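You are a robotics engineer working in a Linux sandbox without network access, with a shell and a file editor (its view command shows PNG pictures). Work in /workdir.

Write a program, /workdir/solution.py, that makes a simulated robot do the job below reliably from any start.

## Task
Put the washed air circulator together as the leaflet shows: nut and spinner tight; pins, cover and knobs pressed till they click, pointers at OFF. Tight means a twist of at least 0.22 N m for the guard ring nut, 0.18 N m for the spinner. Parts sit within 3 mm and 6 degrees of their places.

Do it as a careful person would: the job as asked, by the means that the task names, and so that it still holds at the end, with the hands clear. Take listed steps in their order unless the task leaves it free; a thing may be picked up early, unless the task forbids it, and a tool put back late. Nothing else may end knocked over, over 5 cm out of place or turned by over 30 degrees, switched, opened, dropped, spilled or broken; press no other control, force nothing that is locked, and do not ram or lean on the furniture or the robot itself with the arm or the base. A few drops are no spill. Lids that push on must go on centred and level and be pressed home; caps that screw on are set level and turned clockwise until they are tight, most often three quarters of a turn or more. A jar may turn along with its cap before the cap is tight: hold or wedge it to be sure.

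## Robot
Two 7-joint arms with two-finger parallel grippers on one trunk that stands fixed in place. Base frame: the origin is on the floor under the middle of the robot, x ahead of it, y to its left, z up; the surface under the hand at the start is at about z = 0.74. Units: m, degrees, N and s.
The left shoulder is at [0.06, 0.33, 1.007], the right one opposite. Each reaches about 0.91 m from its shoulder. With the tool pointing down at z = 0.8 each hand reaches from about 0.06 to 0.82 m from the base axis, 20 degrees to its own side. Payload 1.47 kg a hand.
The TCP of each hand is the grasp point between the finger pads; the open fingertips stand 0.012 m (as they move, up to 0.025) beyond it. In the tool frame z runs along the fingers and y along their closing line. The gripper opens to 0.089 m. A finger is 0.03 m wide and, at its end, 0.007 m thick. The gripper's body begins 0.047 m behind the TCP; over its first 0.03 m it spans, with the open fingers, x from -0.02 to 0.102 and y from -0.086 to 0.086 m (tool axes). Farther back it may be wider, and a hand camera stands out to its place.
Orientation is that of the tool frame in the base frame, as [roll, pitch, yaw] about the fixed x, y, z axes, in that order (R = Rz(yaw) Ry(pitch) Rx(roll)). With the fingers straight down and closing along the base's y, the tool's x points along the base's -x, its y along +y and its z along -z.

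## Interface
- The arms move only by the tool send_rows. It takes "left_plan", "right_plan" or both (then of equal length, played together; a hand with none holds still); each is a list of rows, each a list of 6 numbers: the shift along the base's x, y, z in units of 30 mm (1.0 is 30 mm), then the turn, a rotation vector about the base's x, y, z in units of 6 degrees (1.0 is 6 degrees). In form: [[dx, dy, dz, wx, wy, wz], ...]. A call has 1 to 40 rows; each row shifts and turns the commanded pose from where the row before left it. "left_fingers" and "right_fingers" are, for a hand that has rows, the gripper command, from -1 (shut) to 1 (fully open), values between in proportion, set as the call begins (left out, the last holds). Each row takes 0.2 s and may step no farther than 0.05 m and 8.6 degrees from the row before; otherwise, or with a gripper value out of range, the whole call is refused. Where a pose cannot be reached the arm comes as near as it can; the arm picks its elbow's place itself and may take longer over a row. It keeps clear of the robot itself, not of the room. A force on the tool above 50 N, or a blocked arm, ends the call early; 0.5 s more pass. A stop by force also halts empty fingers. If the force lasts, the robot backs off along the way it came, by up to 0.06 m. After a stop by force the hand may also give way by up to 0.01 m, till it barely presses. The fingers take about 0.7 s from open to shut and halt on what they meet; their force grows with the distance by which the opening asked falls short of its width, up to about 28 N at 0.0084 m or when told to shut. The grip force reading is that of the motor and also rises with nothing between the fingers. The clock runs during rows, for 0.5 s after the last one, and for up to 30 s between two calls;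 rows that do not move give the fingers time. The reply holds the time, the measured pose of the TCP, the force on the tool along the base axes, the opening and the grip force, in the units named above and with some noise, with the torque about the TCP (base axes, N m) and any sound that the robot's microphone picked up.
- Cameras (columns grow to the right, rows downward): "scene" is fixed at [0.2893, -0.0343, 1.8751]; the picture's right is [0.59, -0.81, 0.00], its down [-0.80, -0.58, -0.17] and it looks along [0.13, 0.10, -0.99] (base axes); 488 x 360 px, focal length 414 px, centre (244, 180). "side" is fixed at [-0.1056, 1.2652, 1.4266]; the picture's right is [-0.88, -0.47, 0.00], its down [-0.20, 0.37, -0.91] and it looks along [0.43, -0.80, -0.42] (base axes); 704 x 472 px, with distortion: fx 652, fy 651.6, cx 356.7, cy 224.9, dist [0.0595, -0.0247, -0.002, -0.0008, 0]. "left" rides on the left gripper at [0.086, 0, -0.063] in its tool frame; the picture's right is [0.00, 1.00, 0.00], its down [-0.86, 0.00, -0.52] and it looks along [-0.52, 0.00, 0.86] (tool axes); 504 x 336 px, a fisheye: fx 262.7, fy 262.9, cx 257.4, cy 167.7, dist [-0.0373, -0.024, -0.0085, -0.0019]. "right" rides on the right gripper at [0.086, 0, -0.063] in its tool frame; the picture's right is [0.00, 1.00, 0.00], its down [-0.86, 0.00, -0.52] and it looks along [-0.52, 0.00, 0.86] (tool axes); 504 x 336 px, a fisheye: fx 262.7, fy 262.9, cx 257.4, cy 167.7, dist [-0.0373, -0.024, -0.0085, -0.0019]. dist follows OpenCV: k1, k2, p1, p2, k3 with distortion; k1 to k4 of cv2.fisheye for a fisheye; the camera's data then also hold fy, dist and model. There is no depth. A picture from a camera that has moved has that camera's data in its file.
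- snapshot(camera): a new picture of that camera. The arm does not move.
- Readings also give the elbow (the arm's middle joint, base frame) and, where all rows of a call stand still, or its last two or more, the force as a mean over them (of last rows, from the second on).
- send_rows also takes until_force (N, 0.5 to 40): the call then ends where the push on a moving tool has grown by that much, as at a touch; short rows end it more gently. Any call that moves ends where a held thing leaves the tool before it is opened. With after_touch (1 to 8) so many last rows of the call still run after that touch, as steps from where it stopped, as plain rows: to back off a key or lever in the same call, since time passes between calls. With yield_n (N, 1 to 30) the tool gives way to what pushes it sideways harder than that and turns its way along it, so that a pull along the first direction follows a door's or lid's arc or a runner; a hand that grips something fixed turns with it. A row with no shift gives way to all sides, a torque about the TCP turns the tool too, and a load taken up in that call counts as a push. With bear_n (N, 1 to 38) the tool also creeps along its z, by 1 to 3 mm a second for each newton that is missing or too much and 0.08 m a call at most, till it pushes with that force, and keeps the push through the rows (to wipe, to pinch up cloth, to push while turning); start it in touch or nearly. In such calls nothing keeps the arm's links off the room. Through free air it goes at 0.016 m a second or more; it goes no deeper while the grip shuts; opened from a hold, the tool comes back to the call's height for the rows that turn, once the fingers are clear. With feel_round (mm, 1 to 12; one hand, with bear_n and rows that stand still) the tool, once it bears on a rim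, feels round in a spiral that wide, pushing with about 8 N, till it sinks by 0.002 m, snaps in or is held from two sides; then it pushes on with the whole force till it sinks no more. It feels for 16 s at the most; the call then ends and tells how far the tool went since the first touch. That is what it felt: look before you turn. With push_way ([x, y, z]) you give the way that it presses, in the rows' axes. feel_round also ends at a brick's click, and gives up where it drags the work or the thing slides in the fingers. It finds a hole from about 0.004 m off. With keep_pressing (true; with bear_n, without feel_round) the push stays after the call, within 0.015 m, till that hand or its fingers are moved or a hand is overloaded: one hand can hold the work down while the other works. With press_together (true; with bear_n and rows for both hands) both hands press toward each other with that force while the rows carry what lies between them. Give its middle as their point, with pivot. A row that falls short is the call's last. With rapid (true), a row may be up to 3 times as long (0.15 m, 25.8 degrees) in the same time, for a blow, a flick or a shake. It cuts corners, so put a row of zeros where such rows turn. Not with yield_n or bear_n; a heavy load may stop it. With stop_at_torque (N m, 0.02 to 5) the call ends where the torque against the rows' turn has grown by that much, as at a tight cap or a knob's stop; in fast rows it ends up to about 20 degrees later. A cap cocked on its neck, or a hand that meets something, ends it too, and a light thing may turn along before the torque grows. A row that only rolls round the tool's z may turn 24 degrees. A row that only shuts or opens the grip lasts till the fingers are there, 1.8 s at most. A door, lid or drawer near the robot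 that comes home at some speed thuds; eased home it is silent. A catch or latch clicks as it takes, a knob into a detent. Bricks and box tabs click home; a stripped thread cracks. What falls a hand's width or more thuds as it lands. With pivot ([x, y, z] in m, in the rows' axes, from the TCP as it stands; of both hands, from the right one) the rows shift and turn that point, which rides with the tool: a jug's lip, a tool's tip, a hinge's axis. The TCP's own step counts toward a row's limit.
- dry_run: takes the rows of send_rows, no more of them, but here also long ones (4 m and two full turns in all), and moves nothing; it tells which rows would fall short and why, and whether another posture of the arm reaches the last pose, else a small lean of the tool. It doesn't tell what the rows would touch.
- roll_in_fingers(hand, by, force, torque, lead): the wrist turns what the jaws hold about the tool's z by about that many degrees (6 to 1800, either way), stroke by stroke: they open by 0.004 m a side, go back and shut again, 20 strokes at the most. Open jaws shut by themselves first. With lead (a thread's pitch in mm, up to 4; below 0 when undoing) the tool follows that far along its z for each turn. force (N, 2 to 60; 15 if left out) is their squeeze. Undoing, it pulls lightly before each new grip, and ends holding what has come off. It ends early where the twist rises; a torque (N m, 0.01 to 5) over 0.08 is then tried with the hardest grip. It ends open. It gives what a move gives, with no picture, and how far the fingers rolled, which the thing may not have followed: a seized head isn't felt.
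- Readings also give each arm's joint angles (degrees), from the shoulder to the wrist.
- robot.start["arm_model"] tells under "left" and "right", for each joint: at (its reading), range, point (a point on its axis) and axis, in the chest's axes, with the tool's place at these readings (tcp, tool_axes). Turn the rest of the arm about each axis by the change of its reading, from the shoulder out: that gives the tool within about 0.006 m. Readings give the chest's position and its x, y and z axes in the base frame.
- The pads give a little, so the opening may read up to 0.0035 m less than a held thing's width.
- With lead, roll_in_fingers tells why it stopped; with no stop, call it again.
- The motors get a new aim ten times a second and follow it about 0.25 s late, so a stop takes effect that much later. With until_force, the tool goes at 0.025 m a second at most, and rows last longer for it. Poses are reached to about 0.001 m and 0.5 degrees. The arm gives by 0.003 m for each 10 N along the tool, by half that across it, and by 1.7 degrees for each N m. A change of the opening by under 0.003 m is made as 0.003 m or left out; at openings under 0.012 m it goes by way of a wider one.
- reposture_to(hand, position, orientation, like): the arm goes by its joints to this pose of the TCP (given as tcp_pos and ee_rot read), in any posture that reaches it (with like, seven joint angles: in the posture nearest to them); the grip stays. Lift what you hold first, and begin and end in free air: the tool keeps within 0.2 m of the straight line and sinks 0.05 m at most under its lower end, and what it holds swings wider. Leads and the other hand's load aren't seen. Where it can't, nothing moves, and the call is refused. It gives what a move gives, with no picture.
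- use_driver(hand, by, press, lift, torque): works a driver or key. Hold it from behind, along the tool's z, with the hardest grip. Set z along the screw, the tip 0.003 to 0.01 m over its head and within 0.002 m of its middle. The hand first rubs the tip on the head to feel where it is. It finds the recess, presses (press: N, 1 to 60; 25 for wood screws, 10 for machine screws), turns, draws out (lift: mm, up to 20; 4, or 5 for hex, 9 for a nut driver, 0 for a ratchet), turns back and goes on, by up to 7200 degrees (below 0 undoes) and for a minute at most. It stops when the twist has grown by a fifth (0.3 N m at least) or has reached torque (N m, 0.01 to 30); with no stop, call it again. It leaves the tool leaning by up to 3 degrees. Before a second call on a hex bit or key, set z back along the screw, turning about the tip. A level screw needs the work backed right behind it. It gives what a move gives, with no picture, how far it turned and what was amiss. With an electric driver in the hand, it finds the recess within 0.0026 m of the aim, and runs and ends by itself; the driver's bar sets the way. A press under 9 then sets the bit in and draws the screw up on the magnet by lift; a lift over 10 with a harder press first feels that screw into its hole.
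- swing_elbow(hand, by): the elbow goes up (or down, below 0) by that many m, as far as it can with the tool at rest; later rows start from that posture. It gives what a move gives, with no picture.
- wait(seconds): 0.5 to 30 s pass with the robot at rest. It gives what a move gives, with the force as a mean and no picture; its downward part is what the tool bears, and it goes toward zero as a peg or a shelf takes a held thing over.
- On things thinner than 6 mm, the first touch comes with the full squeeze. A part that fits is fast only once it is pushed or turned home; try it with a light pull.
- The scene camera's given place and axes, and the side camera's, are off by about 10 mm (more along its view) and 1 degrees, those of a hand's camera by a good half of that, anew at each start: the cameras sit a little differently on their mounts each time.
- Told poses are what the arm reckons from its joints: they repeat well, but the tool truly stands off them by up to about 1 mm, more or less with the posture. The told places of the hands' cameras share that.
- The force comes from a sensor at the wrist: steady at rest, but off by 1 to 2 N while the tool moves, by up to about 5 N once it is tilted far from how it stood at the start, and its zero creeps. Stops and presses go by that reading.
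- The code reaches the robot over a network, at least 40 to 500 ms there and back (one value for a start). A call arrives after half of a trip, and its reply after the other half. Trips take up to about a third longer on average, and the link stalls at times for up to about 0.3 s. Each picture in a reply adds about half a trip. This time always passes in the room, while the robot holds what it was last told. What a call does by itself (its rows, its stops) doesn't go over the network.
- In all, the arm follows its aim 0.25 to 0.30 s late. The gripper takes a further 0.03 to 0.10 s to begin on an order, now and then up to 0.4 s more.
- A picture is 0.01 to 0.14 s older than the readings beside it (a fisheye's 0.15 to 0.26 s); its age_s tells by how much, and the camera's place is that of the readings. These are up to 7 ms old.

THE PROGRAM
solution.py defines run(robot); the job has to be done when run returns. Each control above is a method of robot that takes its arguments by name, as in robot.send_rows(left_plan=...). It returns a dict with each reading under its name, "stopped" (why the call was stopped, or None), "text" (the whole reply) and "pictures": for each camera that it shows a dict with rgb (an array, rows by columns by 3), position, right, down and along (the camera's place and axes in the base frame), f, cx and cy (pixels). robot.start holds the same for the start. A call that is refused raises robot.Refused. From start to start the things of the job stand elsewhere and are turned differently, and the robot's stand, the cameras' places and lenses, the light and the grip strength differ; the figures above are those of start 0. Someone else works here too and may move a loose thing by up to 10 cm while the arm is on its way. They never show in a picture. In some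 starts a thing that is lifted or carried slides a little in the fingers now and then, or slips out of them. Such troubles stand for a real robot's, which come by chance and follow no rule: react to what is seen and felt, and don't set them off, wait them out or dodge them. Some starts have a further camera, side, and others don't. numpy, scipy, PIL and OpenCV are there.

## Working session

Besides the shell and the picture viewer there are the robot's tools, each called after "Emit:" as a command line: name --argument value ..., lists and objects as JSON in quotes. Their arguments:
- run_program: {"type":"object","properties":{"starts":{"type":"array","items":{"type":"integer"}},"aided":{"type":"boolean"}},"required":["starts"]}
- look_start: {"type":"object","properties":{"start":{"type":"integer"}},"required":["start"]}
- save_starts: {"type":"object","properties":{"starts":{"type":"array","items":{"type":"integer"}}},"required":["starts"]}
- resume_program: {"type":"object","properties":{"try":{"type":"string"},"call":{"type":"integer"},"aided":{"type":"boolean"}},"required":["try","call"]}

Start 0 reads:
time_s: 0.0
left_tcp_pos: [0.4507, 0.1064, 1.0566]
left_ee_rot: [180.0, 0.0, -180.0]
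left_wrist_force: [0.0, 0.0, 0.0]
left_torque: [0.0, 0.0, 0.0]
left_opening: 0.0888
left_grip_force: 0.1
left_joint angles: [27.9, -5.8, 1.8, 108.6, 0.2, 77.2, -150.4]
left_elbow: [0.079, 0.318, 1.304]
right_tcp_pos: [0.4033, -0.2269, 1.0421]
right_ee_rot: [-180.0, 0.0, 180.0]
right_wrist_force: [0.0, 0.0, 0.0]
right_torque: [0.0, 0.0, 0.0]
right_opening: 0.0888
right_grip_force: 0.2
right_joint angles: [20.0, -23.5, -2.7, 127.5, -1.1, 76.0, -162.2]
right_elbow: [-0.0039, -0.356, 1.2971]
chest position: [0.0001, -0.0, 1.0069]
chest axes: [[1.0, 0.0, 0.0], [0.0, 1.0, 0.0], [0.0, 0.0, 1.0]]
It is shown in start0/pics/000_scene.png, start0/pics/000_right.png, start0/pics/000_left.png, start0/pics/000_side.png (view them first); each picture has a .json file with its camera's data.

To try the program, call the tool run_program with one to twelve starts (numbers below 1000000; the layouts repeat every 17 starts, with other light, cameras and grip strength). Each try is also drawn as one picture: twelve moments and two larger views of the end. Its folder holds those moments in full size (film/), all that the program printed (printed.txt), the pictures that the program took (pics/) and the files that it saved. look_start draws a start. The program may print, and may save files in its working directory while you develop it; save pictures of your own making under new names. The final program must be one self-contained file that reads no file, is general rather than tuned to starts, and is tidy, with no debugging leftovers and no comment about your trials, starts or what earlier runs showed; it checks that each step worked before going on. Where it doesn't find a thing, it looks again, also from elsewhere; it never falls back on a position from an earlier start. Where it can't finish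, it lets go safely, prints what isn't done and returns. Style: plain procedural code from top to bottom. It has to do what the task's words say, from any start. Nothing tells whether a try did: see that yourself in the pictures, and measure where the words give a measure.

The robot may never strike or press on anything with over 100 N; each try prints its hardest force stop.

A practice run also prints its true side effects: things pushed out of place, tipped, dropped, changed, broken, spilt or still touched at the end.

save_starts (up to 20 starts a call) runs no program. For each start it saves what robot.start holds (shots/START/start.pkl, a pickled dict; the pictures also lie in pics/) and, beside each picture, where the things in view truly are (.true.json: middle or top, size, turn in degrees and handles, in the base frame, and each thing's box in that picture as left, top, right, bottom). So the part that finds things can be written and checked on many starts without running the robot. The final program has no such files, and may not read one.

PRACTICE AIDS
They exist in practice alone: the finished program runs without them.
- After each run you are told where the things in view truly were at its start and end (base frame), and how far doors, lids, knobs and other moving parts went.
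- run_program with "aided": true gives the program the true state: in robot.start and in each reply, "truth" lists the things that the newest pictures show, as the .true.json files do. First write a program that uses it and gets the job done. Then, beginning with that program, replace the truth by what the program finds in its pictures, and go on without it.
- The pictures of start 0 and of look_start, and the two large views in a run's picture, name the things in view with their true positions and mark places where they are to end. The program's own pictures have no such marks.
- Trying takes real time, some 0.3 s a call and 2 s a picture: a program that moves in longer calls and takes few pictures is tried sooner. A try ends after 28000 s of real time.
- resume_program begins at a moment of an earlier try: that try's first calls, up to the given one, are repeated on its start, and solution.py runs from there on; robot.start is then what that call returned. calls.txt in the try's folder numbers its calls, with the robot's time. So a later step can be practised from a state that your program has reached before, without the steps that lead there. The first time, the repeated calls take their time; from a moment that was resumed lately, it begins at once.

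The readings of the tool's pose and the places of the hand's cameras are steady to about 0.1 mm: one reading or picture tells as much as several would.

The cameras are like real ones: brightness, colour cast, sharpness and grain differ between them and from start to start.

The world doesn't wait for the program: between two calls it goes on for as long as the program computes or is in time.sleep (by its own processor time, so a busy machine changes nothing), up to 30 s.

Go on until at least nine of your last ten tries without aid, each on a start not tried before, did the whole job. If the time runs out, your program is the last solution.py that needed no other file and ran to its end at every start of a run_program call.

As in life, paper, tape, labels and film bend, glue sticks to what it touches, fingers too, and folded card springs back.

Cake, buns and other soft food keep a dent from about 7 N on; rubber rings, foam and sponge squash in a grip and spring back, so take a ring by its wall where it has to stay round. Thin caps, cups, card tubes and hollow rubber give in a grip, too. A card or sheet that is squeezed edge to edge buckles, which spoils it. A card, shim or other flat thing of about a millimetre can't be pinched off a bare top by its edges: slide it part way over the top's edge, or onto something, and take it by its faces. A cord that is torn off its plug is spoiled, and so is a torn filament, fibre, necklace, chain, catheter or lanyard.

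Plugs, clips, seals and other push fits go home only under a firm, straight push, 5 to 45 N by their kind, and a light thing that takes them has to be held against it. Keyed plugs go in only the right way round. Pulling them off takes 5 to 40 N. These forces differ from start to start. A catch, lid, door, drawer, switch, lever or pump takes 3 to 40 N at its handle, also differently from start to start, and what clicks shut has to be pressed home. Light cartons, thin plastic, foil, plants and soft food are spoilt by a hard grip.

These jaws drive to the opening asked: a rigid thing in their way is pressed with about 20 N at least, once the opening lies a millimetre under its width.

```bash
cd /workdir; ls -laR . | head -50; nproc; free -g; python3 -c "import cv2, numpy, scipy; print(cv2.__version__, numpy.__version__, scipy.__version__)"
```

```text
.:
total 16
drwxr-xr-x  4 agent agent 4096 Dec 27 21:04 .
drwxr-xr-x 22 root  root  4096 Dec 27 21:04 ..
drwxr-xr-x  2 agent agent 4096 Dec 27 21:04 pics
drwxr-xr-x  3 agent agent 4096 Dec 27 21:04 start0

./pics:
total 8
drwxr-xr-x 2 agent agent 4096 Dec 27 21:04 .
drwxr-xr-x 4 agent agent 4096 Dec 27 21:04 ..

./start0:
total 12
drwxr-xr-x 3 agent agent 4096 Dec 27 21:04 .
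drwxr-xr-x 4 agent agent 4096 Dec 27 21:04 ..
drwxr-xr-x 2 agent agent 4096 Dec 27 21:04 pics

./start0/pics:
total 1304
drwxr-xr-x 2 agent agent   4096 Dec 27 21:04 .
drwxr-xr-x 3 agent agent   4096 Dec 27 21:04 ..
-rw-r--r-- 1 agent agent    273 Jan  1  1970 000_left.json
-rw-r--r-- 1 agent agent 297710 Jan  1  1970 000_left.png
-rw-r--r-- 1 agent agent    276 Jan  1  1970 000_right.json
-rw-r--r-- 1 agent agent 268679 Jan  1  1970 000_right.png
-rw-r--r-- 1 agent agent    199 Jan  1  1970 000_scene.json
-rw-r--r-- 1 agent agent 302444 Jan  1  1970 000_scene.png
-rw-r--r-- 1 agent agent    279 Jan  1  1970 000_side.json
-rw-r--r-- 1 agent agent 437775 Jan  1  1970 000_side.png
2
               total        used        free      shared  buff/cache   available
Mem:               3           0           3           0           0           3
Swap:              0           0           0
4.12.0 2.3.5 1.16.1
```

View /workdir/start0/pics/000_scene.png

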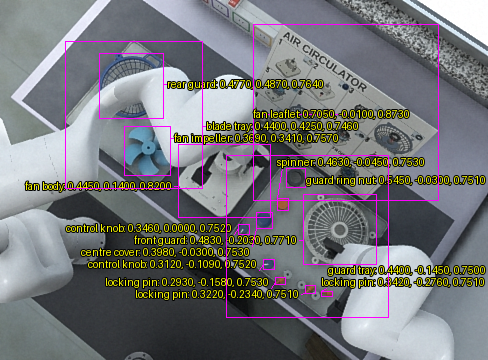

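View /workdir/start0/pics/000_side.png

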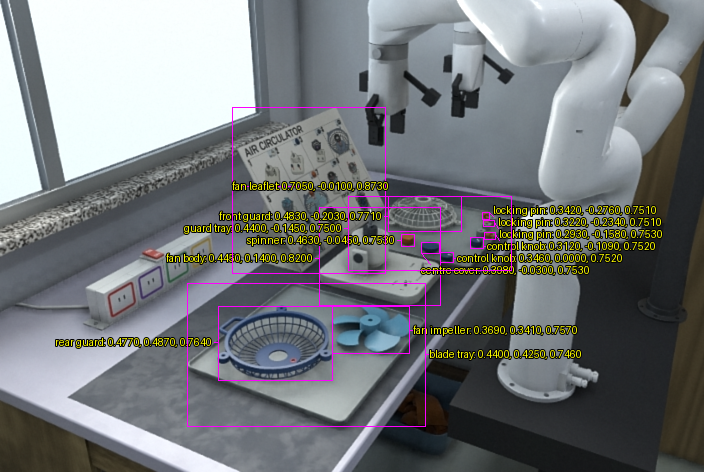

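View /workdir/start0/pics/000_left.png

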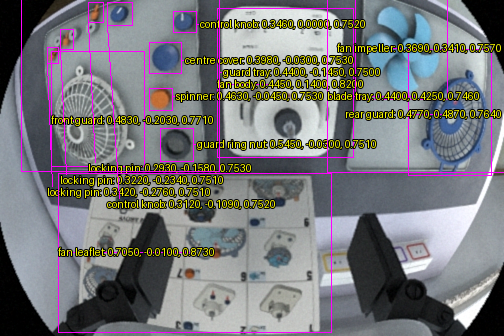

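View /workdir/start0/pics/000_right.png

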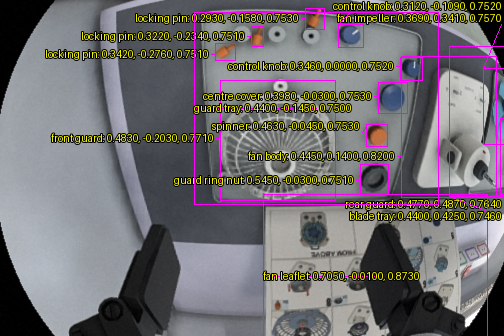

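Emit:
save_starts --starts '[0,1,2,3,4,5,6,7,8,9,10,11,12,13,14,15,16]'

```text
shots/0: start.pkl, pics/000_scene.true.json, pics/000_right.true.json, pics/000_left.true.json, pics/000_side.true.json
shots/1: start.pkl, pics/000_scene.true.json, pics/000_right.true.json, pics/000_left.true.json, pics/000_side.true.json
shots/2: start.pkl, pics/000_scene.true.json, pics/000_right.true.json, pics/000_left.true.json, pics/000_side.true.json
shots/3: start.pkl, pics/000_scene.true.json, pics/000_right.true.json, pics/000_left.true.json, pics/000_side.true.json
shots/4: start.pkl, pics/000_scene.true.json, pics/000_right.true.json, pics/000_left.true.json, pics/000_side.true.json
shots/5: start.pkl, pics/000_scene.true.json, pics/000_right.true.json, pics/000_left.true.json, pics/000_side.true.json
shots/6: start.pkl, pics/000_scene.true.json, pics/000_right.true.json, pics/000_left.true.json, pics/000_side.true.json
shots/7: start.pkl, pics/000_scene.true.json, pics/000_right.true.json, pics/000_left.true.json, pics/000_side.true.json
shots/8: start.pkl, pics/000_scene.true.json, pics/000_right.true.json, pics/000_left.true.json, pics/000_side.true.json
shots/9: start.pkl, pics/000_scene.true.json, pics/000_right.true.json, pics/000_left.true.json, pics/000_side.true.json
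shots/10: start.pkl, pics/000_scene.true.json, pics/000_right.true.json, pics/000_left.true.json, pics/000_side.true.json
shots/11: start.pkl, pics/000_scene.true.json, pics/000_right.true.json, pics/000_left.true.json, pics/000_side.true.json
shots/12: start.pkl, pics/000_scene.true.json, pics/000_right.true.json, pics/000_left.true.json, pics/000_side.true.json
shots/13: start.pkl, pics/000_scene.true.json, pics/000_right.true.json, pics/000_left.true.json, pics/000_side.true.json
shots/14: start.pkl, pics/000_scene.true.json, pics/000_right.true.json, pics/000_left.true.json, pics/000_side.true.json
shots/15: start.pkl, pics/000_scene.true.json, pics/000_right.true.json, pics/000_left.true.json, pics/000_side.true.json
shots/16: start.pkl, pics/000_scene.true.json, pics/000_right.true.json, pics/000_left.true.json, pics/000_side.true.json
```

```bash
cd /workdir; cat start0/pics/*.json; ls shots shots/0 shots/0/pics; cat shots/0/pics/*scene.true.json
```

```text
{"position": [0.364, 0.1066, 1.1203], "right": [0.0001, 1.0, -0.0008], "down": [0.8557, 0.0004, 0.5175], "along": [0.5175, -0.0007, -0.8557], "f": 262.7, "cx": 257.4, "cy": 167.7, "fy": 262.9, "dist": [-0.0373, -0.024, -0.0085, -0.0019], "model": "fisheye", "age_s": 0.192}{"position": [0.3174, -0.2271, 1.1047], "right": [-0.0001, 1.0, -0.0008], "down": [0.8561, 0.0005, 0.5169], "along": [0.5169, -0.0006, -0.8561], "f": 262.7, "cx": 257.4, "cy": 167.7, "fy": 262.9, "dist": [-0.0373, -0.024, -0.0085, -0.0019], "model": "fisheye", "age_s": 0.201}{"position": [0.2893, -0.0343, 1.8751], "right": [0.5912, -0.8066, 0.0], "down": [-0.7952, -0.5828, -0.1673], "along": [0.1349, 0.0989, -0.9859], "f": 414.0, "cx": 244.0, "cy": 180.0, "age_s": 0.082}{"position": [-0.1056, 1.2652, 1.4266], "right": [-0.8812, -0.4727, 0.0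], "down": [-0.1992, 0.3713, -0.9069], "along": [0.4286, -0.7992, -0.4213], "f": 652.0, "cx": 356.7, "cy": 224.9, "fy": 651.6, "dist": [0.0595, -0.0247, -0.002, -0.0008, 0], "model": "radial", "age_s": 0.077}shots:
0
1
10
11
12
13
14
15
16
2
3
4
5
6
7
8
9

shots/0:
pics
start.pkl

shots/0/pics:
000_left.json
000_left.png
000_left.true.json
000_right.json
000_right.png
000_right.true.json
000_scene.json
000_scene.png
000_scene.true.json
000_side.json
000_side.png
000_side.true.json
{"time_s": 0.0, "things": [{"name": "fan body", "centre": [0.445, 0.14, 0.82], "size": [0.17, 0.23, 0.161], "yaw": -90.0, "tilt": 0, "foot_top_z": [0.74, 0.901], "box": [178, 144, 270, 217]}, {"name": "rear guard", "centre": [0.477, 0.487, 0.764], "size": [0.189, 0.223, 0.041], "yaw": -90.0, "tilt": 0, "foot_top_z": [0.744, 0.785], "box": [99, 53, 163, 118]}, {"name": "fan impeller", "centre": [0.369, 0.341, 0.757], "size": [0.145, 0.142, 0.026], "yaw": -90.0, "tilt": 0, "foot_top_z": [0.744, 0.77], "box": [124, 126, 170, 175]}, {"name": "front guard", "centre": [0.483, -0.203, 0.771], "size": [0.189, 0.197, 0.054], "yaw": -90.0, "tilt": 0, "foot_top_z": [0.744, 0.798], "box": [303, 194, 376, 264]}, {"name": "guard ring nut", "centre": [0.545, -0.03, 0.751], "size": [0.05, 0.05, 0.014], "yaw": -90.0, "tilt": 0, "foot_top_z": [0.744, 0.758], "box": [286, 168, 305, 187]}, {"name": "spinner", "centre": [0.463, -0.045, 0.753], "size": [0.03, 0.03, 0.018], "yaw": -95.0, "tilt": 0, "foot_top_z": [0.744, 0.762], "box": [277, 198, 288, 210]}, {"name": "centre cover", "centre": [0.398, -0.03, 0.753], "size": [0.042, 0.042, 0.018], "yaw": -90.0, "tilt": 0, "foot_top_z": [0.744, 0.762], "box": [256, 212, 272, 228]}, {"name": "locking pin", "centre": [0.293, -0.158, 0.753], "size": [0.014, 0.014, 0.027], "yaw":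 59.0, "tilt": 103, "foot_top_z": [0.741, 0.766], "box": [275, 277, 285, 284]}, {"name": "locking pin", "centre": [0.322, -0.234, 0.751], "size": [0.014, 0.014, 0.027], "yaw": -13.0, "tilt": 91, "foot_top_z": [0.744, 0.758], "box": [305, 285, 315, 293]}, {"name": "locking pin", "centre": [0.342, -0.276, 0.751], "size": [0.014, 0.014, 0.027], "yaw": -55.0, "tilt": 91, "foot_top_z": [0.744, 0.758], "box": [321, 291, 332, 296]}, {"name": "control knob", "centre": [0.346, 0.0, 0.752], "size": [0.027, 0.027, 0.017], "yaw": -90.0, "tilt": 0, "foot_top_z": [0.744, 0.761], "box": [238, 224, 249, 234]}, {"name": "control knob", "centre": [0.312, -0.109, 0.752], "size": [0.027, 0.027, 0.017], "yaw": -136.0, "tilt": 0, "foot_top_z": [0.744, 0.761], "box": [263, 259, 274, 269]}, {"name": "guard tray", "centre": [0.44, -0.145, 0.75], "size": [0.33, 0.31, 0.02], "yaw": -90.0, "tilt": 0, "foot_top_z": [0.74, 0.76], "box": [226, 155, 388, 317]}, {"name": "fan leaflet", "centre": [0.705, -0.01, 0.873], "size": [0.42, 0.193, 0.265], "yaw": -90.0, "tilt": 0, "foot_top_z": [0.74, 1.005], "box": [253, 24, 438, 200]}, {"name": "blade tray", "centre": [0.44, 0.425, 0.746], "size": [0.33, 0.31, 0.012], "yaw": -90.0, "tilt": 0, "foot_top_z": [0.74, 0.752], "box": [65, 41, 202, 188]}]}
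```

```bash
cd /workdir; python3 -c "
import pickle, json
s=pickle.load(open('shots/0/start.pkl','rb'))
for k,v in s.items():
    if k=='pictures':
        for c,p in v.items(): print(c,{a:(b if a!='rgb' else b.shape) for a,b in p.items()})
    else: print(k,repr(v)[:3000])
"
python3 - <<'E'
import cv2, numpy as np
ims=[]
for i in range(17):
    im=cv2.imread(f'/workdir/shots/{i}/pics/000_scene.png'); print(i,im.shape)
    im=cv2.resize(im,(488,360)); cv2.putText(im,str(i),(5,25),0,0.9,(0,0,255),2); ims.append(im)
ims.append(np.zeros_like(ims[0]))
cv2.imwrite('/tmp/a.png',np.vstack([np.hstack(ims[i*3:i*3+3]) for i in range(3)]))
cv2.imwrite('/tmp/b.png',np.vstack([np.hstack(ims[9+i*3:9+i*3+3]) for i in range(3)]))
E
```

```text
stopped None
text 'time_s: 0.0\nleft_tcp_pos: [0.4507, 0.1064, 1.0566]\nleft_ee_rot: [180.0, 0.0, -180.0]\nleft_wrist_force: [0.0, 0.0, 0.0]\nleft_torque: [0.0, 0.0, 0.0]\nleft_opening: 0.0888\nleft_grip_force: 0.1\nleft_joint angles: [27.9, -5.8, 1.8, 108.6, 0.2, 77.2, -150.4]\nleft_elbow: [0.079, 0.318, 1.304]\nright_tcp_pos: [0.4033, -0.2269, 1.0421]\nright_ee_rot: [-180.0, 0.0, 180.0]\nright_wrist_force: [0.0, 0.0, 0.0]\nright_torque: [0.0, 0.0, 0.0]\nright_opening: 0.0888\nright_grip_force: 0.2\nright_joint angles: [20.0, -23.5, -2.7, 127.5, -1.1, 76.0, -162.2]\nright_elbow: [-0.0039, -0.356, 1.2971]\nchest position: [0.0001, -0.0, 1.0069]\nchest axes: [[1.0, 0.0, 0.0], [0.0, 1.0, 0.0], [0.0, 0.0, 1.0]]'
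time_s 0.0
left_tcp_pos [0.4507, 0.1064, 1.0566]
left_ee_rot [180.0, 0.0, -180.0]
left_wrist_force [0.0, 0.0, 0.0]
left_torque [0.0, 0.0, 0.0]
left_opening 0.0888
left_grip_force 0.1
left_joint angles [27.9, -5.8, 1.8, 108.6, 0.2, 77.2, -150.4]
left_elbow [0.079, 0.318, 1.304]
right_tcp_pos [0.4033, -0.2269, 1.0421]
right_ee_rot [-180.0, 0.0, 180.0]
right_wrist_force [0.0, 0.0, 0.0]
right_torque [0.0, 0.0, 0.0]
right_opening 0.0888
right_grip_force 0.2
right_joint angles [20.0, -23.5, -2.7, 127.5, -1.1, 76.0, -162.2]
right_elbow [-0.0039, -0.356, 1.2971]
chest position [0.0001, -0.0, 1.0069]
chest axes [[1.0, 0.0, 0.0], [0.0, 1.0, 0.0], [0.0, 0.0, 1.0]]
scene {'position': array([ 0.2893, -0.0343,  1.8751]), 'right': array([ 0.5912, -0.8066,  0.    ]), 'down': array([-0.7952, -0.5828, -0.1673]), 'along': array([ 0.1349,  0.0989, -0.9859]), 'f': 414.0, 'cx': 244.0, 'cy': 180.0, 'age_s': 0.082, 'rgb': (360, 488, 3)}
right {'position': array([ 0.3174, -0.2271,  1.1047]), 'right': array([-1.e-04,  1.e+00, -8.e-04]), 'down': array([8.561e-01, 5.000e-04, 5.169e-01]), 'along': array([ 5.169e-01, -6.000e-04, -8.561e-01]), 'f': 262.7, 'cx': 257.4, 'cy': 167.7, 'fy': 262.9, 'dist': array([-0.0373, -0.024 , -0.0085, -0.0019]), 'model': 'fisheye', 'age_s': 0.201, 'rgb': (336, 504, 3)}
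left {'position': array([0.364 , 0.1066, 1.1203]), 'right': array([ 1.e-04,  1.e+00, -8.e-04]), 'down': array([8.557e-01, 4.000e-04, 5.175e-01]), 'along': array([ 5.175e-01, -7.000e-04, -8.557e-01]), 'f': 262.7, 'cx': 257.4, 'cy': 167.7, 'fy': 262.9, 'dist': array([-0.0373, -0.024 , -0.0085, -0.0019]), 'model': 'fisheye', 'age_s': 0.192, 'rgb': (336, 504, 3)}
side {'position': array([-0.1056,  1.2652,  1.4266]), 'right': array([-0.8812, -0.4727,  0.    ]), 'down': array([-0.1992,  0.3713, -0.9069]), 'along': array([ 0.4286, -0.7992, -0.4213]), 'f': 652.0, 'cx': 356.7, 'cy': 224.9, 'fy': 651.6, 'dist': array([ 0.0595, -0.0247, -0.002 , -0.0008,  0.    ]), 'model': 'radial', 'age_s': 0.077, 'rgb': (472, 704, 3)}
arm_model {'left': {'at': [27.92, -5.8, 1.76, 108.58, 0.16, 77.21, -150.37], 'range': [[-175.0, 175.0], [-116.0, 118.0], [-175.0, 175.0], [-3.0, 181.0], [-175.0, 175.0], [-95.0, 178.0], [-175.0, 175.0]], 'point': [[0.06, 0.33, 0.0], [0.06, 0.33, 0.0], [0.0338, 0.3439, 0.2915], [0.0792, 0.318, 0.2968], [0.3843, 0.1442, 0.2966], [0.3843, 0.1442, 0.2966], [0.4504, 0.1066, 0.1996]], 'axis': [[0.0, 0.0, -1.0], [0.4682, 0.8836, 0.0], [0.0893, -0.0473, -0.9949], [0.495, 0.8689, 0.0031], [-0.8477, 0.4821, 0.2212], [0.4944, 0.8692, 0.0003], [-0.0003, -0.0002, 1.0]], 'slides': [False, False, False, False, False, False, False], 'tcp': [0.4505, 0.1067, 0.0498], 'tool_axes': [[-1.0, -0.0001, -0.0003], [-0.0001, 1.0, 0.0002], [0.0003, 0.0002, -1.0]]}, 'right': {'at': [19.98, -23.54, -2.71, 127.53, -1.1, 75.99, -162.24], 'range': [[-175.0, 175.0], [-116.0, 118.0], [-175.0, 175.0], [-3.0, 181.0], [-175.0, 175.0], [-95.0, 178.0], [-175.0, 175.0]], 'point': [[0.06, -0.33, 0.0], [0.06, -0.33, 0.0], [-0.05, -0.37, 0.2686], [-0.0039, -0.3559, 0.2896], [0.3309, -0.2503, 0.2818], [0.3309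, -0.2503, 0.2818], [0.4032, -0.2271, 0.1848]], 'axis': [[0.0, 0.0, 1.0], [-0.3416, 0.9398, 0.0], [-0.3753, -0.1364, 0.9168], [-0.3004, 0.9536, 0.0189], [0.924, 0.2959, -0.2422], [-0.3049, 0.9524, 0.0003], [-0.0003, 0.0003, -1.0]], 'slides': [False, False, False, False, False, False, False], 'tcp': [0.4032, -0.227, 0.035], 'tool_axes': [[-1.0, 0.0001, 0.0003], [0.0001, 1.0, 0.0003], [-0.0003, 0.0003, -1.0]]}}
0 (360, 488, 3)
1 (360, 488, 3)
2 (360, 488, 3)
3 (360, 488, 3)
4 (360, 488, 3)
5 (360, 488, 3)
6 (360, 488, 3)
7 (360, 488, 3)
8 (360, 488, 3)
9 (360, 488, 3)
10 (360, 488, 3)
11 (360, 488, 3)
12 (360, 488, 3)
13 (360, 488, 3)
14 (360, 488, 3)
15 (360, 488, 3)
16 (360, 488, 3)
```

View /tmp/a.png

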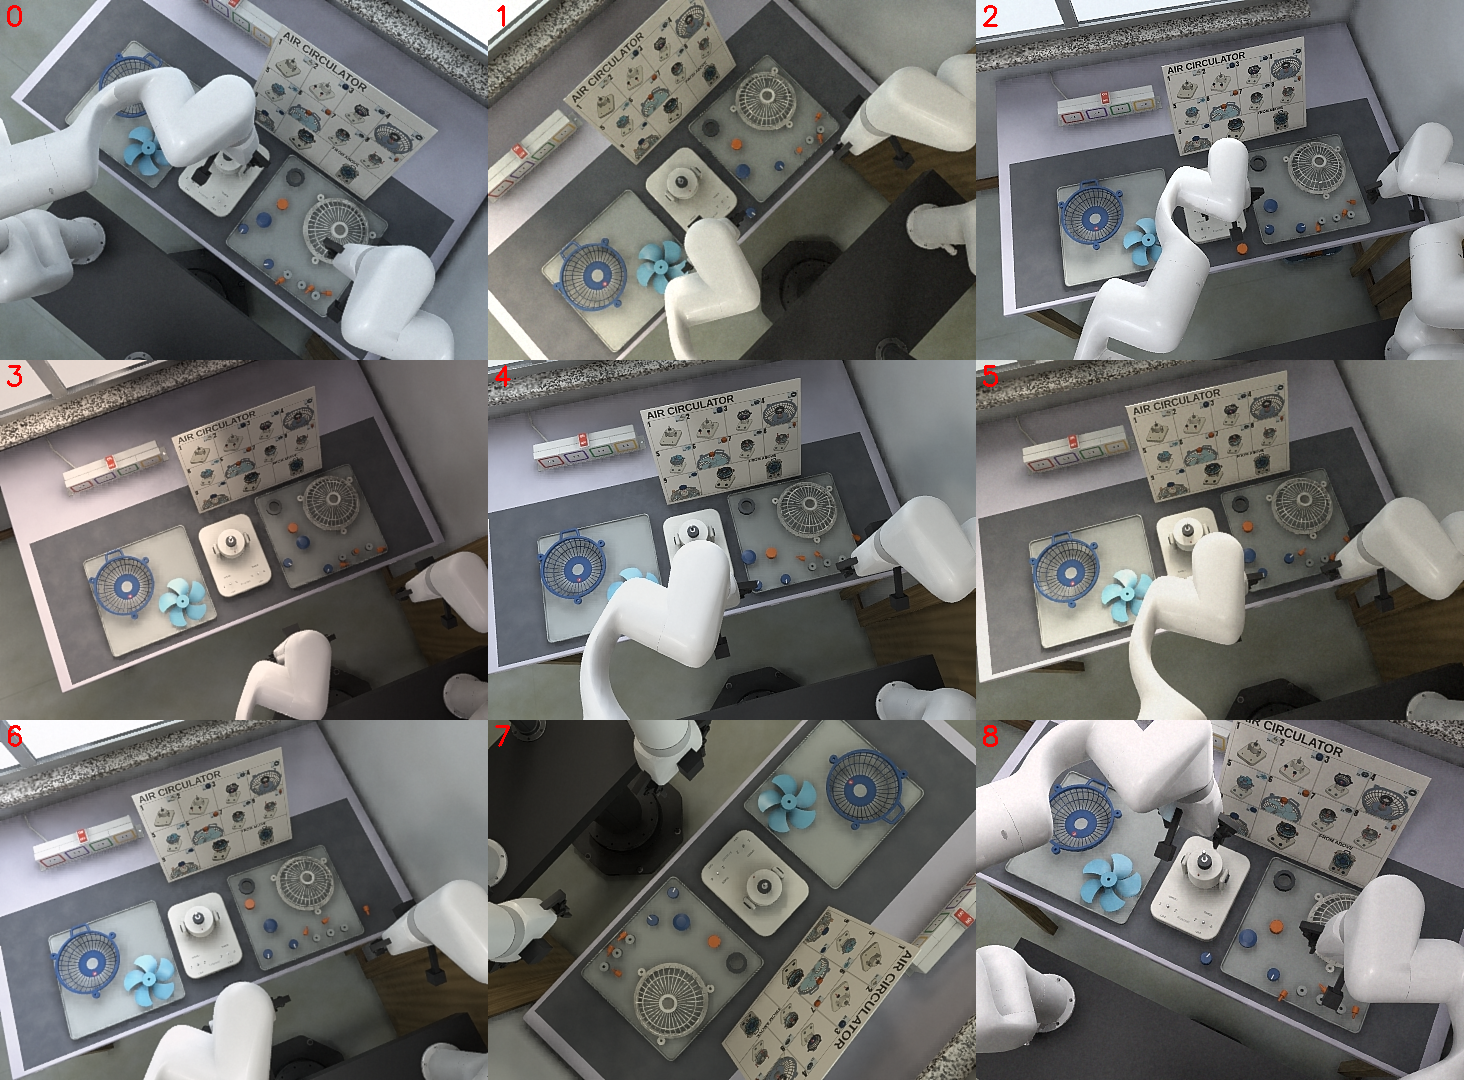

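View /tmp/b.png

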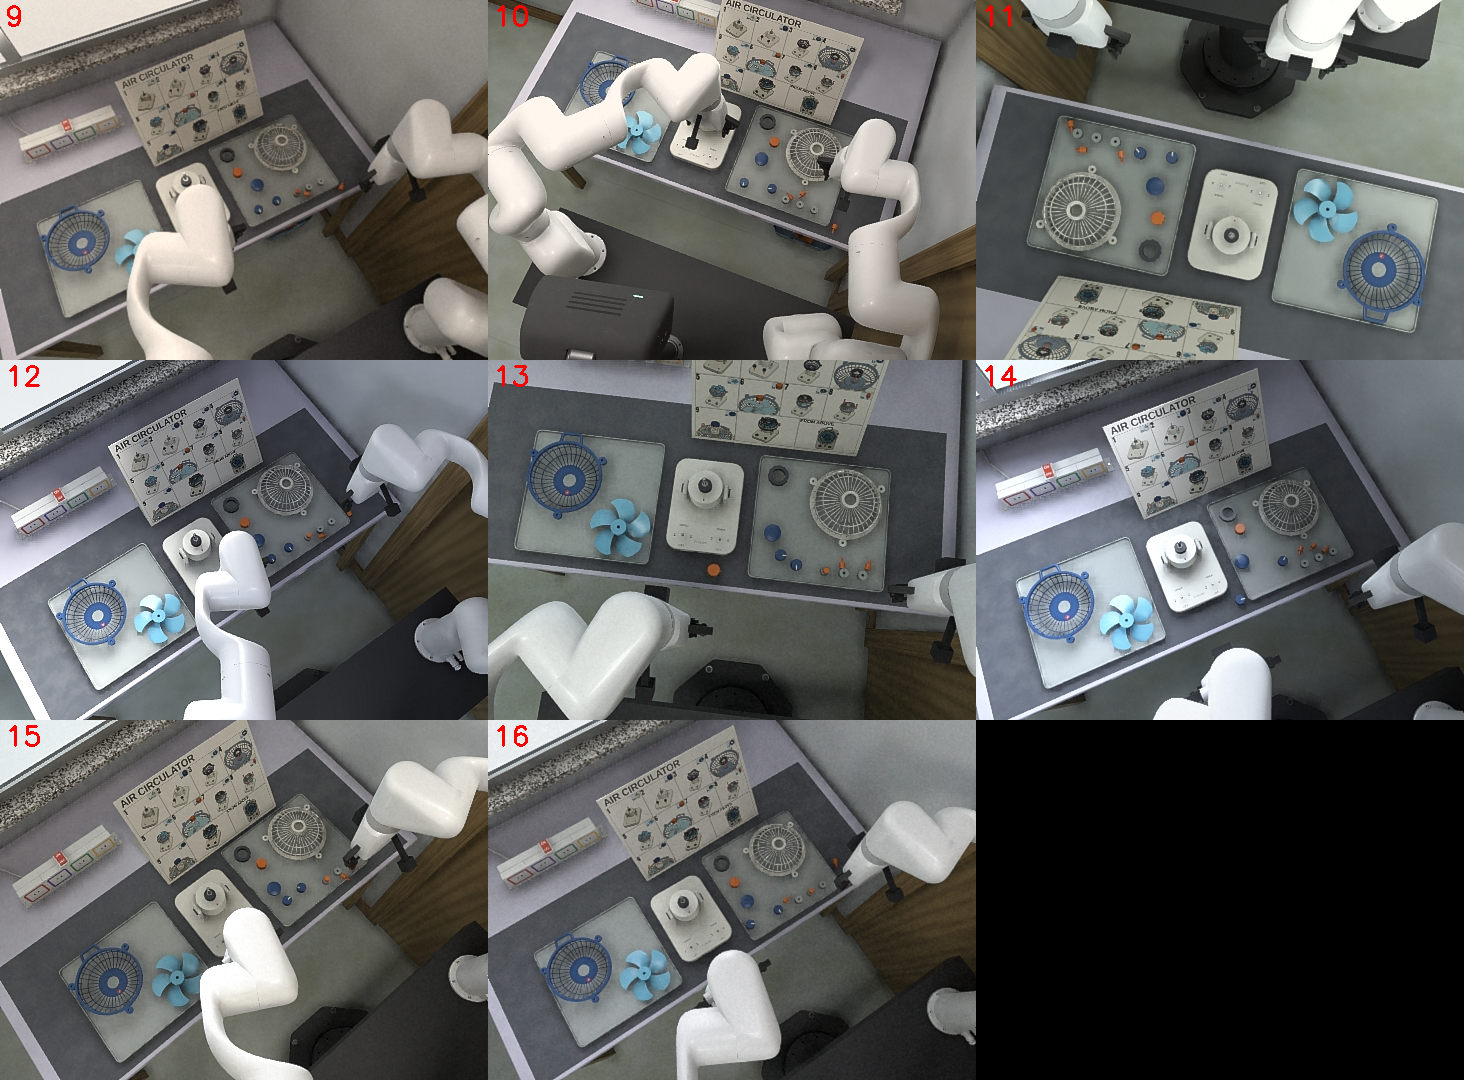

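```bash
cd /workdir; python3 - <<'E'
import json,glob,pickle,collections
rows=collections.defaultdict(list)
for i in range(17):
    seen={}
    for f in glob.glob(f'shots/{i}/pics/*.true.json'):
        for t in json.load(open(f))['things']:
            seen[(t['name'],tuple(t['centre']))]=t
    for t in seen.values(): rows[t['name']].append((i,t))
for n,l in rows.items():
    print(n, set(tuple(t['size']) for i,t in l), set(k for i,t in l for k in t))
    print('  '+'; '.join(f"{i}:{t['centre'][0]:.3f},{t['centre'][1]:.3f},{t['centre'][2]:.3f} y{t['yaw']:.0f}"+(f" t{t['tilt']}" if t['tilt'] else '') for i,t in l))
for i in range(17):
    s=pickle.load(open(f'shots/{i}/start.pkl','rb'))
    p=s['pictures']
    print(i,s['left_tcp_pos'],s['right_tcp_pos'],s['left_ee_rot'],s['chest position'],list(p),[ (p[c]['f'],p[c]['rgb'].shape[:2],p[c].get('model')) for c in ('left','scene')], s['arm_model']['left']['point'][0])
E
```

```text
fan body {(0.17, 0.23, 0.161)} {'yaw', 'foot_top_z', 'size', 'centre', 'name', 'tilt', 'box'}
  0:0.445,0.140,0.820 y-90; 1:0.595,0.090,0.820 y-90; 2:0.595,0.090,0.820 y-90; 3:0.692,0.145,0.820 y-90; 4:0.595,0.090,0.820 y-90; 5:0.645,0.140,0.820 y-90; 6:0.635,0.153,0.820 y-91; 7:0.588,0.091,0.820 y-90; 8:0.445,0.140,0.820 y-90; 9:0.695,0.090,0.820 y-90; 10:0.545,0.140,0.820 y-90; 11:0.645,0.090,0.820 y-90; 12:0.645,0.090,0.820 y-90; 13:0.645,0.140,0.820 y-90; 14:0.695,0.090,0.820 y-90; 15:0.645,0.090,0.820 y-90; 16:0.686,0.145,0.820 y-91
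rear guard {(0.189, 0.223, 0.041)} {'yaw', 'foot_top_z', 'size', 'centre', 'name', 'tilt', 'box'}
  0:0.477,0.487,0.764 y-90; 1:0.612,0.436,0.764 y-90; 2:0.627,0.437,0.764 y-90; 3:0.727,0.487,0.764 y-90; 4:0.627,0.437,0.764 y-90; 5:0.677,0.487,0.764 y-90; 6:0.677,0.487,0.764 y-90; 7:0.627,0.437,0.764 y-90; 8:0.477,0.487,0.764 y-90; 9:0.727,0.437,0.764 y-90; 10:0.577,0.487,0.764 y-90; 11:0.677,0.437,0.764 y-90; 12:0.677,0.437,0.764 y-90; 13:0.677,0.487,0.764 y-90; 14:0.727,0.437,0.764 y-90; 15:0.677,0.437,0.764 y-90; 16:0.727,0.487,0.764 y-90
fan impeller {(0.145, 0.142, 0.026)} {'yaw', 'foot_top_z', 'size', 'centre', 'name', 'tilt', 'box'}
  0:0.369,0.341,0.757 y-90; 1:0.505,0.290,0.757 y-90; 2:0.519,0.291,0.757 y-90; 3:0.619,0.341,0.757 y-90; 4:0.519,0.291,0.757 y-90; 5:0.569,0.341,0.757 y-90; 6:0.569,0.341,0.757 y-90; 7:0.519,0.291,0.757 y-90; 8:0.369,0.341,0.757 y-90; 9:0.619,0.291,0.757 y-90; 10:0.469,0.341,0.757 y-90; 11:0.569,0.291,0.757 y-90; 12:0.569,0.291,0.757 y-90; 13:0.569,0.341,0.757 y-90; 14:0.619,0.291,0.757 y-90; 15:0.569,0.291,0.757 y-90; 16:0.619,0.341,0.757 y-90
front guard {(0.189, 0.197, 0.054)} {'yaw', 'foot_top_z', 'size', 'centre', 'name', 'tilt', 'box'}
  0:0.483,-0.203,0.771 y-90; 1:0.633,-0.253,0.771 y-90; 2:0.633,-0.253,0.771 y-90; 3:0.729,-0.198,0.771 y-90; 4:0.633,-0.253,0.771 y-90; 5:0.683,-0.203,0.771 y-90; 6:0.669,-0.190,0.771 y-91; 7:0.624,-0.252,0.771 y-90; 8:0.483,-0.203,0.771 y-90; 9:0.733,-0.253,0.771 y-90; 10:0.583,-0.203,0.771 y-90; 11:0.683,-0.253,0.771 y-90; 12:0.683,-0.253,0.771 y-90; 13:0.683,-0.203,0.771 y-90; 14:0.733,-0.253,0.771 y-90; 15:0.683,-0.253,0.771 y-90; 16:0.720,-0.198,0.771 y-91
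guard ring nut {(0.05, 0.05, 0.014)} {'yaw', 'foot_top_z', 'size', 'centre', 'name', 'tilt', 'box'}
  0:0.545,-0.030,0.751 y-90; 1:0.695,-0.080,0.751 y-90; 2:0.695,-0.080,0.751 y-90; 3:0.792,-0.025,0.751 y-90; 4:0.695,-0.080,0.751 y-90; 5:0.745,-0.030,0.751 y-90; 6:0.733,-0.018,0.751 y-91; 7:0.687,-0.079,0.751 y-90; 8:0.545,-0.030,0.751 y-90; 9:0.795,-0.080,0.751 y-90; 10:0.645,-0.030,0.751 y-90; 11:0.745,-0.080,0.751 y-90; 12:0.745,-0.080,0.751 y-90; 13:0.745,-0.030,0.751 y-90; 14:0.795,-0.080,0.751 y-90; 15:0.745,-0.080,0.751 y-90; 16:0.784,-0.026,0.751 y-91
spinner {(0.03, 0.03, 0.018)} {'yaw', 'foot_top_z', 'size', 'centre', 'name', 'tilt', 'box'}
  0:0.463,-0.045,0.753 y-95; 1:0.607,-0.100,0.753 y174; 2:0.437,0.033,0.749 y-177; 3:0.707,-0.054,0.753 y100; 4:0.536,-0.113,0.753 y-105; 5:0.670,-0.030,0.753 y-90; 6:0.674,-0.005,0.753 y-18; 7:0.612,-0.079,0.753 y-90; 8:0.431,-0.058,0.753 y79; 9:0.720,-0.080,0.753 y-90; 10:0.586,-0.073,0.753 y-111; 11:0.670,-0.080,0.753 y-90; 12:0.670,-0.080,0.753 y-90; 13:0.491,0.101,0.749 y114; 14:0.736,-0.092,0.753 y-4; 15:0.682,-0.103,0.753 y-122; 16:0.709,-0.025,0.753 y-91
centre cover {(0.042, 0.042, 0.018)} {'yaw', 'foot_top_z', 'size', 'centre', 'name', 'tilt', 'box'}
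  0:0.398,-0.030,0.753 y-90; 1:0.538,-0.058,0.753 y-173; 2:0.548,-0.080,0.753 y-90; 3:0.652,-0.066,0.753 y173; 4:0.540,-0.047,0.754 y-122 t2; 5:0.586,-0.007,0.753 y-89; 6:0.590,-0.039,0.753 y37; 7:0.523,-0.098,0.753 y-103; 8:0.378,-0.010,0.753 y-91; 9:0.652,-0.116,0.753 y-135; 10:0.518,-0.054,0.753 y60; 11:0.600,-0.102,0.753 y-3; 12:0.598,-0.080,0.753 y-90; 13:0.598,-0.030,0.753 y-90; 14:0.645,-0.057,0.753 y52; 15:0.598,-0.080,0.753 y-90; 16:0.637,-0.024,0.753 y-91
locking pin {(0.014, 0.014, 0.027)} {'yaw', 'foot_top_z', 'size', 'centre', 'name', 'tilt', 'box'}
  0:0.293,-0.158,0.753 y59 t103; 0:0.322,-0.234,0.751 y-13 t91; 0:0.342,-0.276,0.751 y-55 t91; 1:0.470,-0.215,0.760 y-90; 1:0.451,-0.287,0.751 y-30 t91; 1:0.501,-0.327,0.751 y-71 t91; 2:0.456,-0.199,0.751 y177 t91; 2:0.478,-0.288,0.751 y-33 t91; 2:0.511,-0.320,0.751 y-107 t91; 3:0.544,-0.159,0.751 y75 t91; 3:0.566,-0.205,0.760 y-90; 3:0.546,-0.285,0.751 y92 t91; 4:0.504,-0.191,0.751 y-34 t91; 4:0.498,-0.245,0.751 y-47 t91; 4:0.526,-0.366,0.752 y-103 t116; 5:0.558,-0.159,0.751 y116 t91; 5:0.523,-0.238,0.751 y130 t91; 5:0.554,-0.293,0.751 y15 t91; 6:0.539,-0.133,0.751 y144 t91; 6:0.547,-0.202,0.751 y105 t91; 6:0.531,-0.331,0.747 y-6 t91; 7:0.442,-0.223,0.751 y81 t91; 7:0.444,-0.268,0.751 y106 t91; 7:0.490,-0.294,0.751 y9 t91; 8:0.291,-0.131,0.754 y-2 t105; 8:0.346,-0.206,0.751 y-115 t91; 8:0.326,-0.286,0.751 y6 t91; 9:0.570,-0.215,0.760 y-90; 9:0.552,-0.247,0.751 y42 t91; 9:0.528,-0.361,0.747 y-139 t91; 10:0.437,-0.173,0.751 y-125 t91; 10:0.451,-0.206,0.751 y-22 t91; 10:0.387,-0.328,0.747 y-3 t91; 11:0.551,-0.195,0.751 y-159 t91; 11:0.555,-0.290,0.751 y100 t91; 11:0.508,-0.326,0.751 y-152 t91; 12:0.520,-0.215,0.760 y-90; 12:0.500,-0.255,0.751 y77 t91; 12:0.516,-0.374,0.747 y165 t91; 13:0.520,-0.165,0.760 y-90; 13:0.545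,-0.205,0.751 y-174 t91; 13:0.548,-0.269,0.751 y165 t91; 14:0.608,-0.222,0.751 y-41 t91; 14:0.604,-0.259,0.751 y-62 t91; 14:0.585,-0.293,0.751 y112 t91; 15:0.520,-0.215,0.760 y-90; 15:0.491,-0.266,0.754 y-3 t105; 15:0.501,-0.310,0.751 y76 t91; 16:0.578,-0.131,0.751 y104 t91; 16:0.557,-0.203,0.760 y-91; 16:0.593,-0.330,0.747 y-23 t91
control knob {(0.027, 0.027, 0.017)} {'yaw', 'foot_top_z', 'size', 'centre', 'name', 'tilt', 'box'}
  0:0.346,0.000,0.752 y-90; 0:0.312,-0.109,0.752 y-136; 1:0.438,0.007,0.748 y-78; 1:0.477,-0.145,0.752 y-90; 2:0.477,-0.058,0.752 y134; 2:0.462,-0.149,0.752 y11; 3:0.611,0.002,0.752 y-59; 3:0.549,-0.106,0.752 y-122; 4:0.455,-0.050,0.752 y57; 4:0.453,-0.132,0.752 y-99; 5:0.527,-0.030,0.752 y-90; 5:0.548,-0.115,0.752 y25; 6:0.514,0.000,0.752 y-108; 6:0.514,-0.081,0.752 y-91; 7:0.459,-0.061,0.752 y-163; 7:0.469,-0.143,0.752 y-90; 8:0.297,0.056,0.748 y74; 8:0.327,-0.095,0.752 y-90; 9:0.577,-0.080,0.752 y-90; 9:0.577,-0.145,0.752 y-90; 10:0.427,-0.030,0.752 y-90; 10:0.439,-0.116,0.752 y-148; 11:0.527,-0.080,0.752 y-90; 11:0.533,-0.154,0.752 y-36; 12:0.527,-0.080,0.752 y-90; 12:0.527,-0.145,0.752 y-90; 13:0.546,-0.055,0.752 y-4; 13:0.527,-0.095,0.752 y-90; 14:0.549,-0.008,0.748 y-15; 14:0.601,-0.163,0.752 y35; 15:0.546,-0.086,0.752 y6; 15:0.550,-0.144,0.752 y149; 16:0.573,0.008,0.752 y-28; 16:0.565,-0.088,0.752 y-91
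guard tray {(0.33, 0.31, 0.02)} {'yaw', 'foot_top_z', 'size', 'centre', 'name', 'tilt', 'box'}
  0:0.440,-0.145,0.750 y-90; 1:0.590,-0.195,0.750 y-90; 2:0.590,-0.195,0.750 y-90; 3:0.686,-0.140,0.750 y-90; 4:0.590,-0.195,0.750 y-90; 5:0.640,-0.145,0.750 y-90; 6:0.627,-0.132,0.750 y-91; 7:0.581,-0.193,0.750 y-90; 8:0.440,-0.145,0.750 y-90; 9:0.690,-0.195,0.750 y-90; 10:0.540,-0.145,0.750 y-90; 11:0.640,-0.195,0.750 y-90; 12:0.640,-0.195,0.750 y-90; 13:0.640,-0.145,0.750 y-90; 14:0.690,-0.195,0.750 y-90; 15:0.640,-0.195,0.750 y-90; 16:0.678,-0.140,0.750 y-91
fan leaflet {(0.42, 0.193, 0.265)} {'yaw', 'foot_top_z', 'size', 'centre', 'name', 'tilt', 'box'}
  0:0.705,-0.010,0.873 y-90; 8:0.705,-0.010,0.873 y-90; 10:0.805,-0.010,0.873 y-90
blade tray {(0.33, 0.31, 0.012)} {'yaw', 'foot_top_z', 'size', 'centre', 'name', 'tilt', 'box'}
  0:0.440,0.425,0.746 y-90; 1:0.575,0.374,0.746 y-90; 2:0.590,0.375,0.746 y-90; 8:0.440,0.425,0.746 y-90; 10:0.540,0.425,0.746 y-90; 12:0.640,0.375,0.746 y-90; 15:0.640,0.375,0.746 y-90
0 [0.4507, 0.1064, 1.0566] [0.4033, -0.2269, 1.0421] [180.0, 0.0, -180.0] [0.0001, -0.0, 1.0069] ['scene', 'right', 'left', 'side'] [(262.7, (336, 504), 'fisheye'), (414.0, (360, 488), None)] [0.06, 0.33, 0.0]
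1 [0.4448, 0.126, 1.0114] [0.3976, -0.2364, 1.0663] [180.0, -0.1, 180.0] [0.0001, 0.0001, 1.007] ['scene', 'right', 'left', 'side'] [(262.7, (336, 504), 'fisheye'), (402.9, (360, 488), None)] [0.06, 0.33, 0.0]
2 [0.4554, 0.0827, 1.0459] [0.4232, -0.3251, 1.0114] [180.0, 0.0, 180.0] [-0.0001, -0.0, 1.007] ['scene', 'right', 'left', 'side'] [(262.7, (336, 504), 'fisheye'), (494.5, (360, 488), None)] [0.06, 0.33, 0.0]
3 [0.3748, 0.1139, 1.1081] [0.4013, -0.2303, 1.0481] [-179.9, 0.1, 180.0] [0.0001, -0.0002, 1.0069] ['scene', 'right', 'left', 'side'] [(262.7, (336, 504), 'fisheye'), (494.5, (360, 488), None)] [0.06, 0.33, 0.0]
4 [0.3832, 0.0808, 1.1099] [0.3884, -0.2515, 1.0597] [-180.0, 0.0, -180.0] [-0.0001, 0.0, 1.0069] ['scene', 'right', 'left', 'side'] [(262.7, (336, 504), 'fisheye'), (404.3, (360, 488), None)] [0.06, 0.33, 0.0]
5 [0.4496, 0.1119, 1.0345] [0.4303, -0.1712, 1.0295] [180.0, 0.1, -180.0] [0.0, 0.0001, 1.0071] ['scene', 'right', 'left', 'side'] [(262.7, (336, 504), 'fisheye'), (407.9, (360, 488), None)] [0.06, 0.33, 0.0]
6 [0.369, 0.1302, 1.1044] [0.399, -0.2335, 1.0485] [-180.0, 0.0, -179.9] [0.0, 0.0, 1.0068] ['scene', 'right', 'left', 'side'] [(262.7, (336, 504), 'fisheye'), (383.2, (360, 488), None)] [0.06, 0.33, 0.0]
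7 [0.3751, 0.1133, 1.0977] [0.3895, -0.2502, 1.0671] [180.0, 0.0, 180.0] [0.0, 0.0001, 1.0069] ['scene', 'right', 'left', 'side'] [(262.7, (336, 504), 'fisheye'), (458.9, (360, 488), None)] [0.06, 0.33, 0.0]
8 [0.4407, 0.1405, 1.0482] [0.3453, -0.1839, 1.0141] [180.0, 0.0, 180.0] [-0.0, -0.0001, 1.007] ['scene', 'right', 'left', 'side'] [(262.7, (336, 504), 'fisheye'), (494.5, (360, 488), None)] [0.06, 0.33, 0.0]
9 [0.4432, 0.1333, 1.0427] [0.4313, -0.3334, 1.0013] [180.0, 0.0, 180.0] [0.0001, 0.0001, 1.007] ['scene', 'right', 'left', 'side'] [(262.7, (336, 504), 'fisheye'), (378.8, (360, 488), None)] [0.06, 0.33, 0.0]
10 [0.4544, 0.0877, 1.0212] [0.4335, -0.2879, 1.026] [-180.0, 0.0, -180.0] [-0.0, -0.0, 1.0071] ['scene', 'right', 'left', 'side'] [(262.7, (336, 504), 'fisheye'), (494.5, (360, 488), None)] [0.06, 0.33, 0.0]
11 [0.3723, 0.1217, 1.1026] [0.4056, -0.2218, 1.075] [180.0, 0.0, 180.0] [0.0, 0.0002, 1.0069] ['scene', 'right', 'left', 'side'] [(262.7, (336, 504), 'fisheye'), (490.8, (360, 488), None)] [0.06, 0.33, 0.0]
12 [0.4539, 0.0904, 1.0105] [0.4725, -0.3049, 1.0182] [-180.0, 0.0, -180.0] [0.0, -0.0002, 1.007] ['scene', 'right', 'left', 'side'] [(262.7, (336, 504), 'fisheye'), (494.5, (360, 488), None)] [0.06, 0.33, 0.0]
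13 [0.3576, 0.16, 1.0927] [0.4579, -0.2894, 1.0378] [-180.0, 0.0, -180.0] [-0.0, -0.0, 1.007] ['scene', 'right', 'left', 'side'] [(262.7, (336, 504), 'fisheye'), (470.6, (360, 488), None)] [0.06, 0.33, 0.0]
14 [0.3764, 0.1077, 1.0766] [0.4108, -0.213, 1.0857] [180.0, 0.0, -180.0] [0.0002, 0.0, 1.0068] ['scene', 'right', 'left', 'side'] [(262.7, (336, 504), 'fisheye'), (405.3, (360, 488), None)] [0.06, 0.33, 0.0]
15 [0.4404, 0.141, 1.008] [0.4716, -0.2305, 1.0121] [-180.0, -0.1, -180.0] [0.0001, 0.0001, 1.0068] ['scene', 'right', 'left', 'side'] [(262.7, (336, 504), 'fisheye'), (403.4, (360, 488), None)] [0.06, 0.33, 0.0]
16 [0.4321, 0.1651, 1.0616] [0.4986, -0.2321, 1.0088] [-180.0, 0.0, 180.0] [-0.0001, -0.0003, 1.0071] ['scene', 'right', 'left', 'side'] [(262.7, (336, 504), 'fisheye'), (385.9, (360, 488), None)] [0.06, 0.33, 0.0]
```

```bash
mkdir -p /workdir/dev; cd /workdir; cat > dev/lib0.py <<'E'
import numpy as np, cv2, pickle, time
from scipy.spatial.transform import Rotation as Rot
S={}
def upd(r):
    S['r']=r; return r
def pose(h):
    r=S['r']; return np.array(r[h+'_tcp_pos'],float), Rot.from_euler('xyz',r[h+'_ee_rot'],degrees=True).as_matrix()
def Rz(a): return Rot.from_euler('z',a,degrees=True).as_matrix()
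def Ry(a): return Rot.from_euler('y',a,degrees=True).as_matrix()
def Rx(a): return Rot.from_euler('x',a,degrees=True).as_matrix()
DOWN=np.diag([-1.,1,-1])
def rows(p0,R0,p1,R1,step=0.04,turn=8,n=None):
    d=np.array(p1)-p0; w=Rot.from_matrix(R1@R0.T).as_rotvec(degrees=True)
    n=n or max(1,int(np.ceil(max(np.linalg.norm(d)/step,np.linalg.norm(w)/turn))))
    return [list(map(float,np.r_[d/n/0.03,w/n/6]))]*n
def go(robot,h,p,R,step=0.04,turn=8,still=1,**kw):
    p0,R0=pose(h)
    rr=rows(p0,R0,p,R,step,turn)+[[0.]*6]*still
    while rr:
        r=upd(robot.send_rows(**{h+'_plan':rr[:40]},**kw)); rr=rr[40:]
        if r['stopped']: print('STOP',r['stopped']); break
    return r
E
cat dev/lib0.py > solution.py; cat >> solution.py <<'E'
def run(robot):
    upd(robot.start)
    print([a for a in dir(robot) if not a.startswith('_')])
    out=[]
    t=time.time()
    r=go(robot,'left',[0.40,0.35,1.06],DOWN)
    print(r['text']); print(list(r), list(r['pictures']), time.time()-t)
    n=np.array([-0.82,0,0.57]); up=np.array([0.57,0,0.82]); c=np.array([0.705,-0.01,0.873])
    R=Ry(-35)@DOWN
    first=True
    for v in (0.11,0.03,-0.05):
        ys=(-0.15,-0.05,0.05,0.15)
        for y in (ys if v!=0.03 else ys[::-1]):
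            cam=c+v*up+np.array([0,y,0])+0.135*n
            p=cam-R@np.array([0.086,0,-0.063])
            print(np.round(p,3))
            if p[2]<0.93: 
                R2=Ry(-20)@DOWN
            r=go(robot,'right',p,R,still=3) if v>0 else None
            if r:
                print(r['right_tcp_pos'],r['right_ee_rot'],list(r['pictures']),time.time()-t)
                if 'right' not in r['pictures']: r=robot.snapshot(camera='right')
                out.append(r['pictures']['right'])
    pickle.dump(out,open('leaf.pkl','wb'))
    print(robot.dry_run(right_plan=[[10,0,0,0,0,0],[10,0,0,0,0,0]]))
E
python3 - <<'E'
import numpy as np,sys
sys.path.insert(0,'/workdir/dev')
from lib0 import *
n=np.array([-0.82,0,0.57]); up=np.array([0.57,0,0.82]); c=np.array([0.705,-0.01,0.873])
R=Ry(-35)@DOWN
print(R)
for v in (0.11,0.03,-0.05):
    cam=c+v*up+0.135*n
    p=cam-R@np.array([0.086,0,-0.063]); print(cam,p,(p-c)@n)
E
```

```text
[[-0.81915204  0.          0.57357644]
 [ 0.          1.          0.        ]
 [-0.57357644  0.         -0.81915204]]
[ 0.657   -0.01     1.04015] [ 0.76358239 -0.01        1.03787099] 0.04593890613435586
[ 0.6114  -0.01     0.97455] [ 0.71798239 -0.01        0.97227099] 0.04593890613435578
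[ 0.5658  -0.01     0.90895] [ 0.67238239 -0.01        0.90667099] 0.04593890613435583
```

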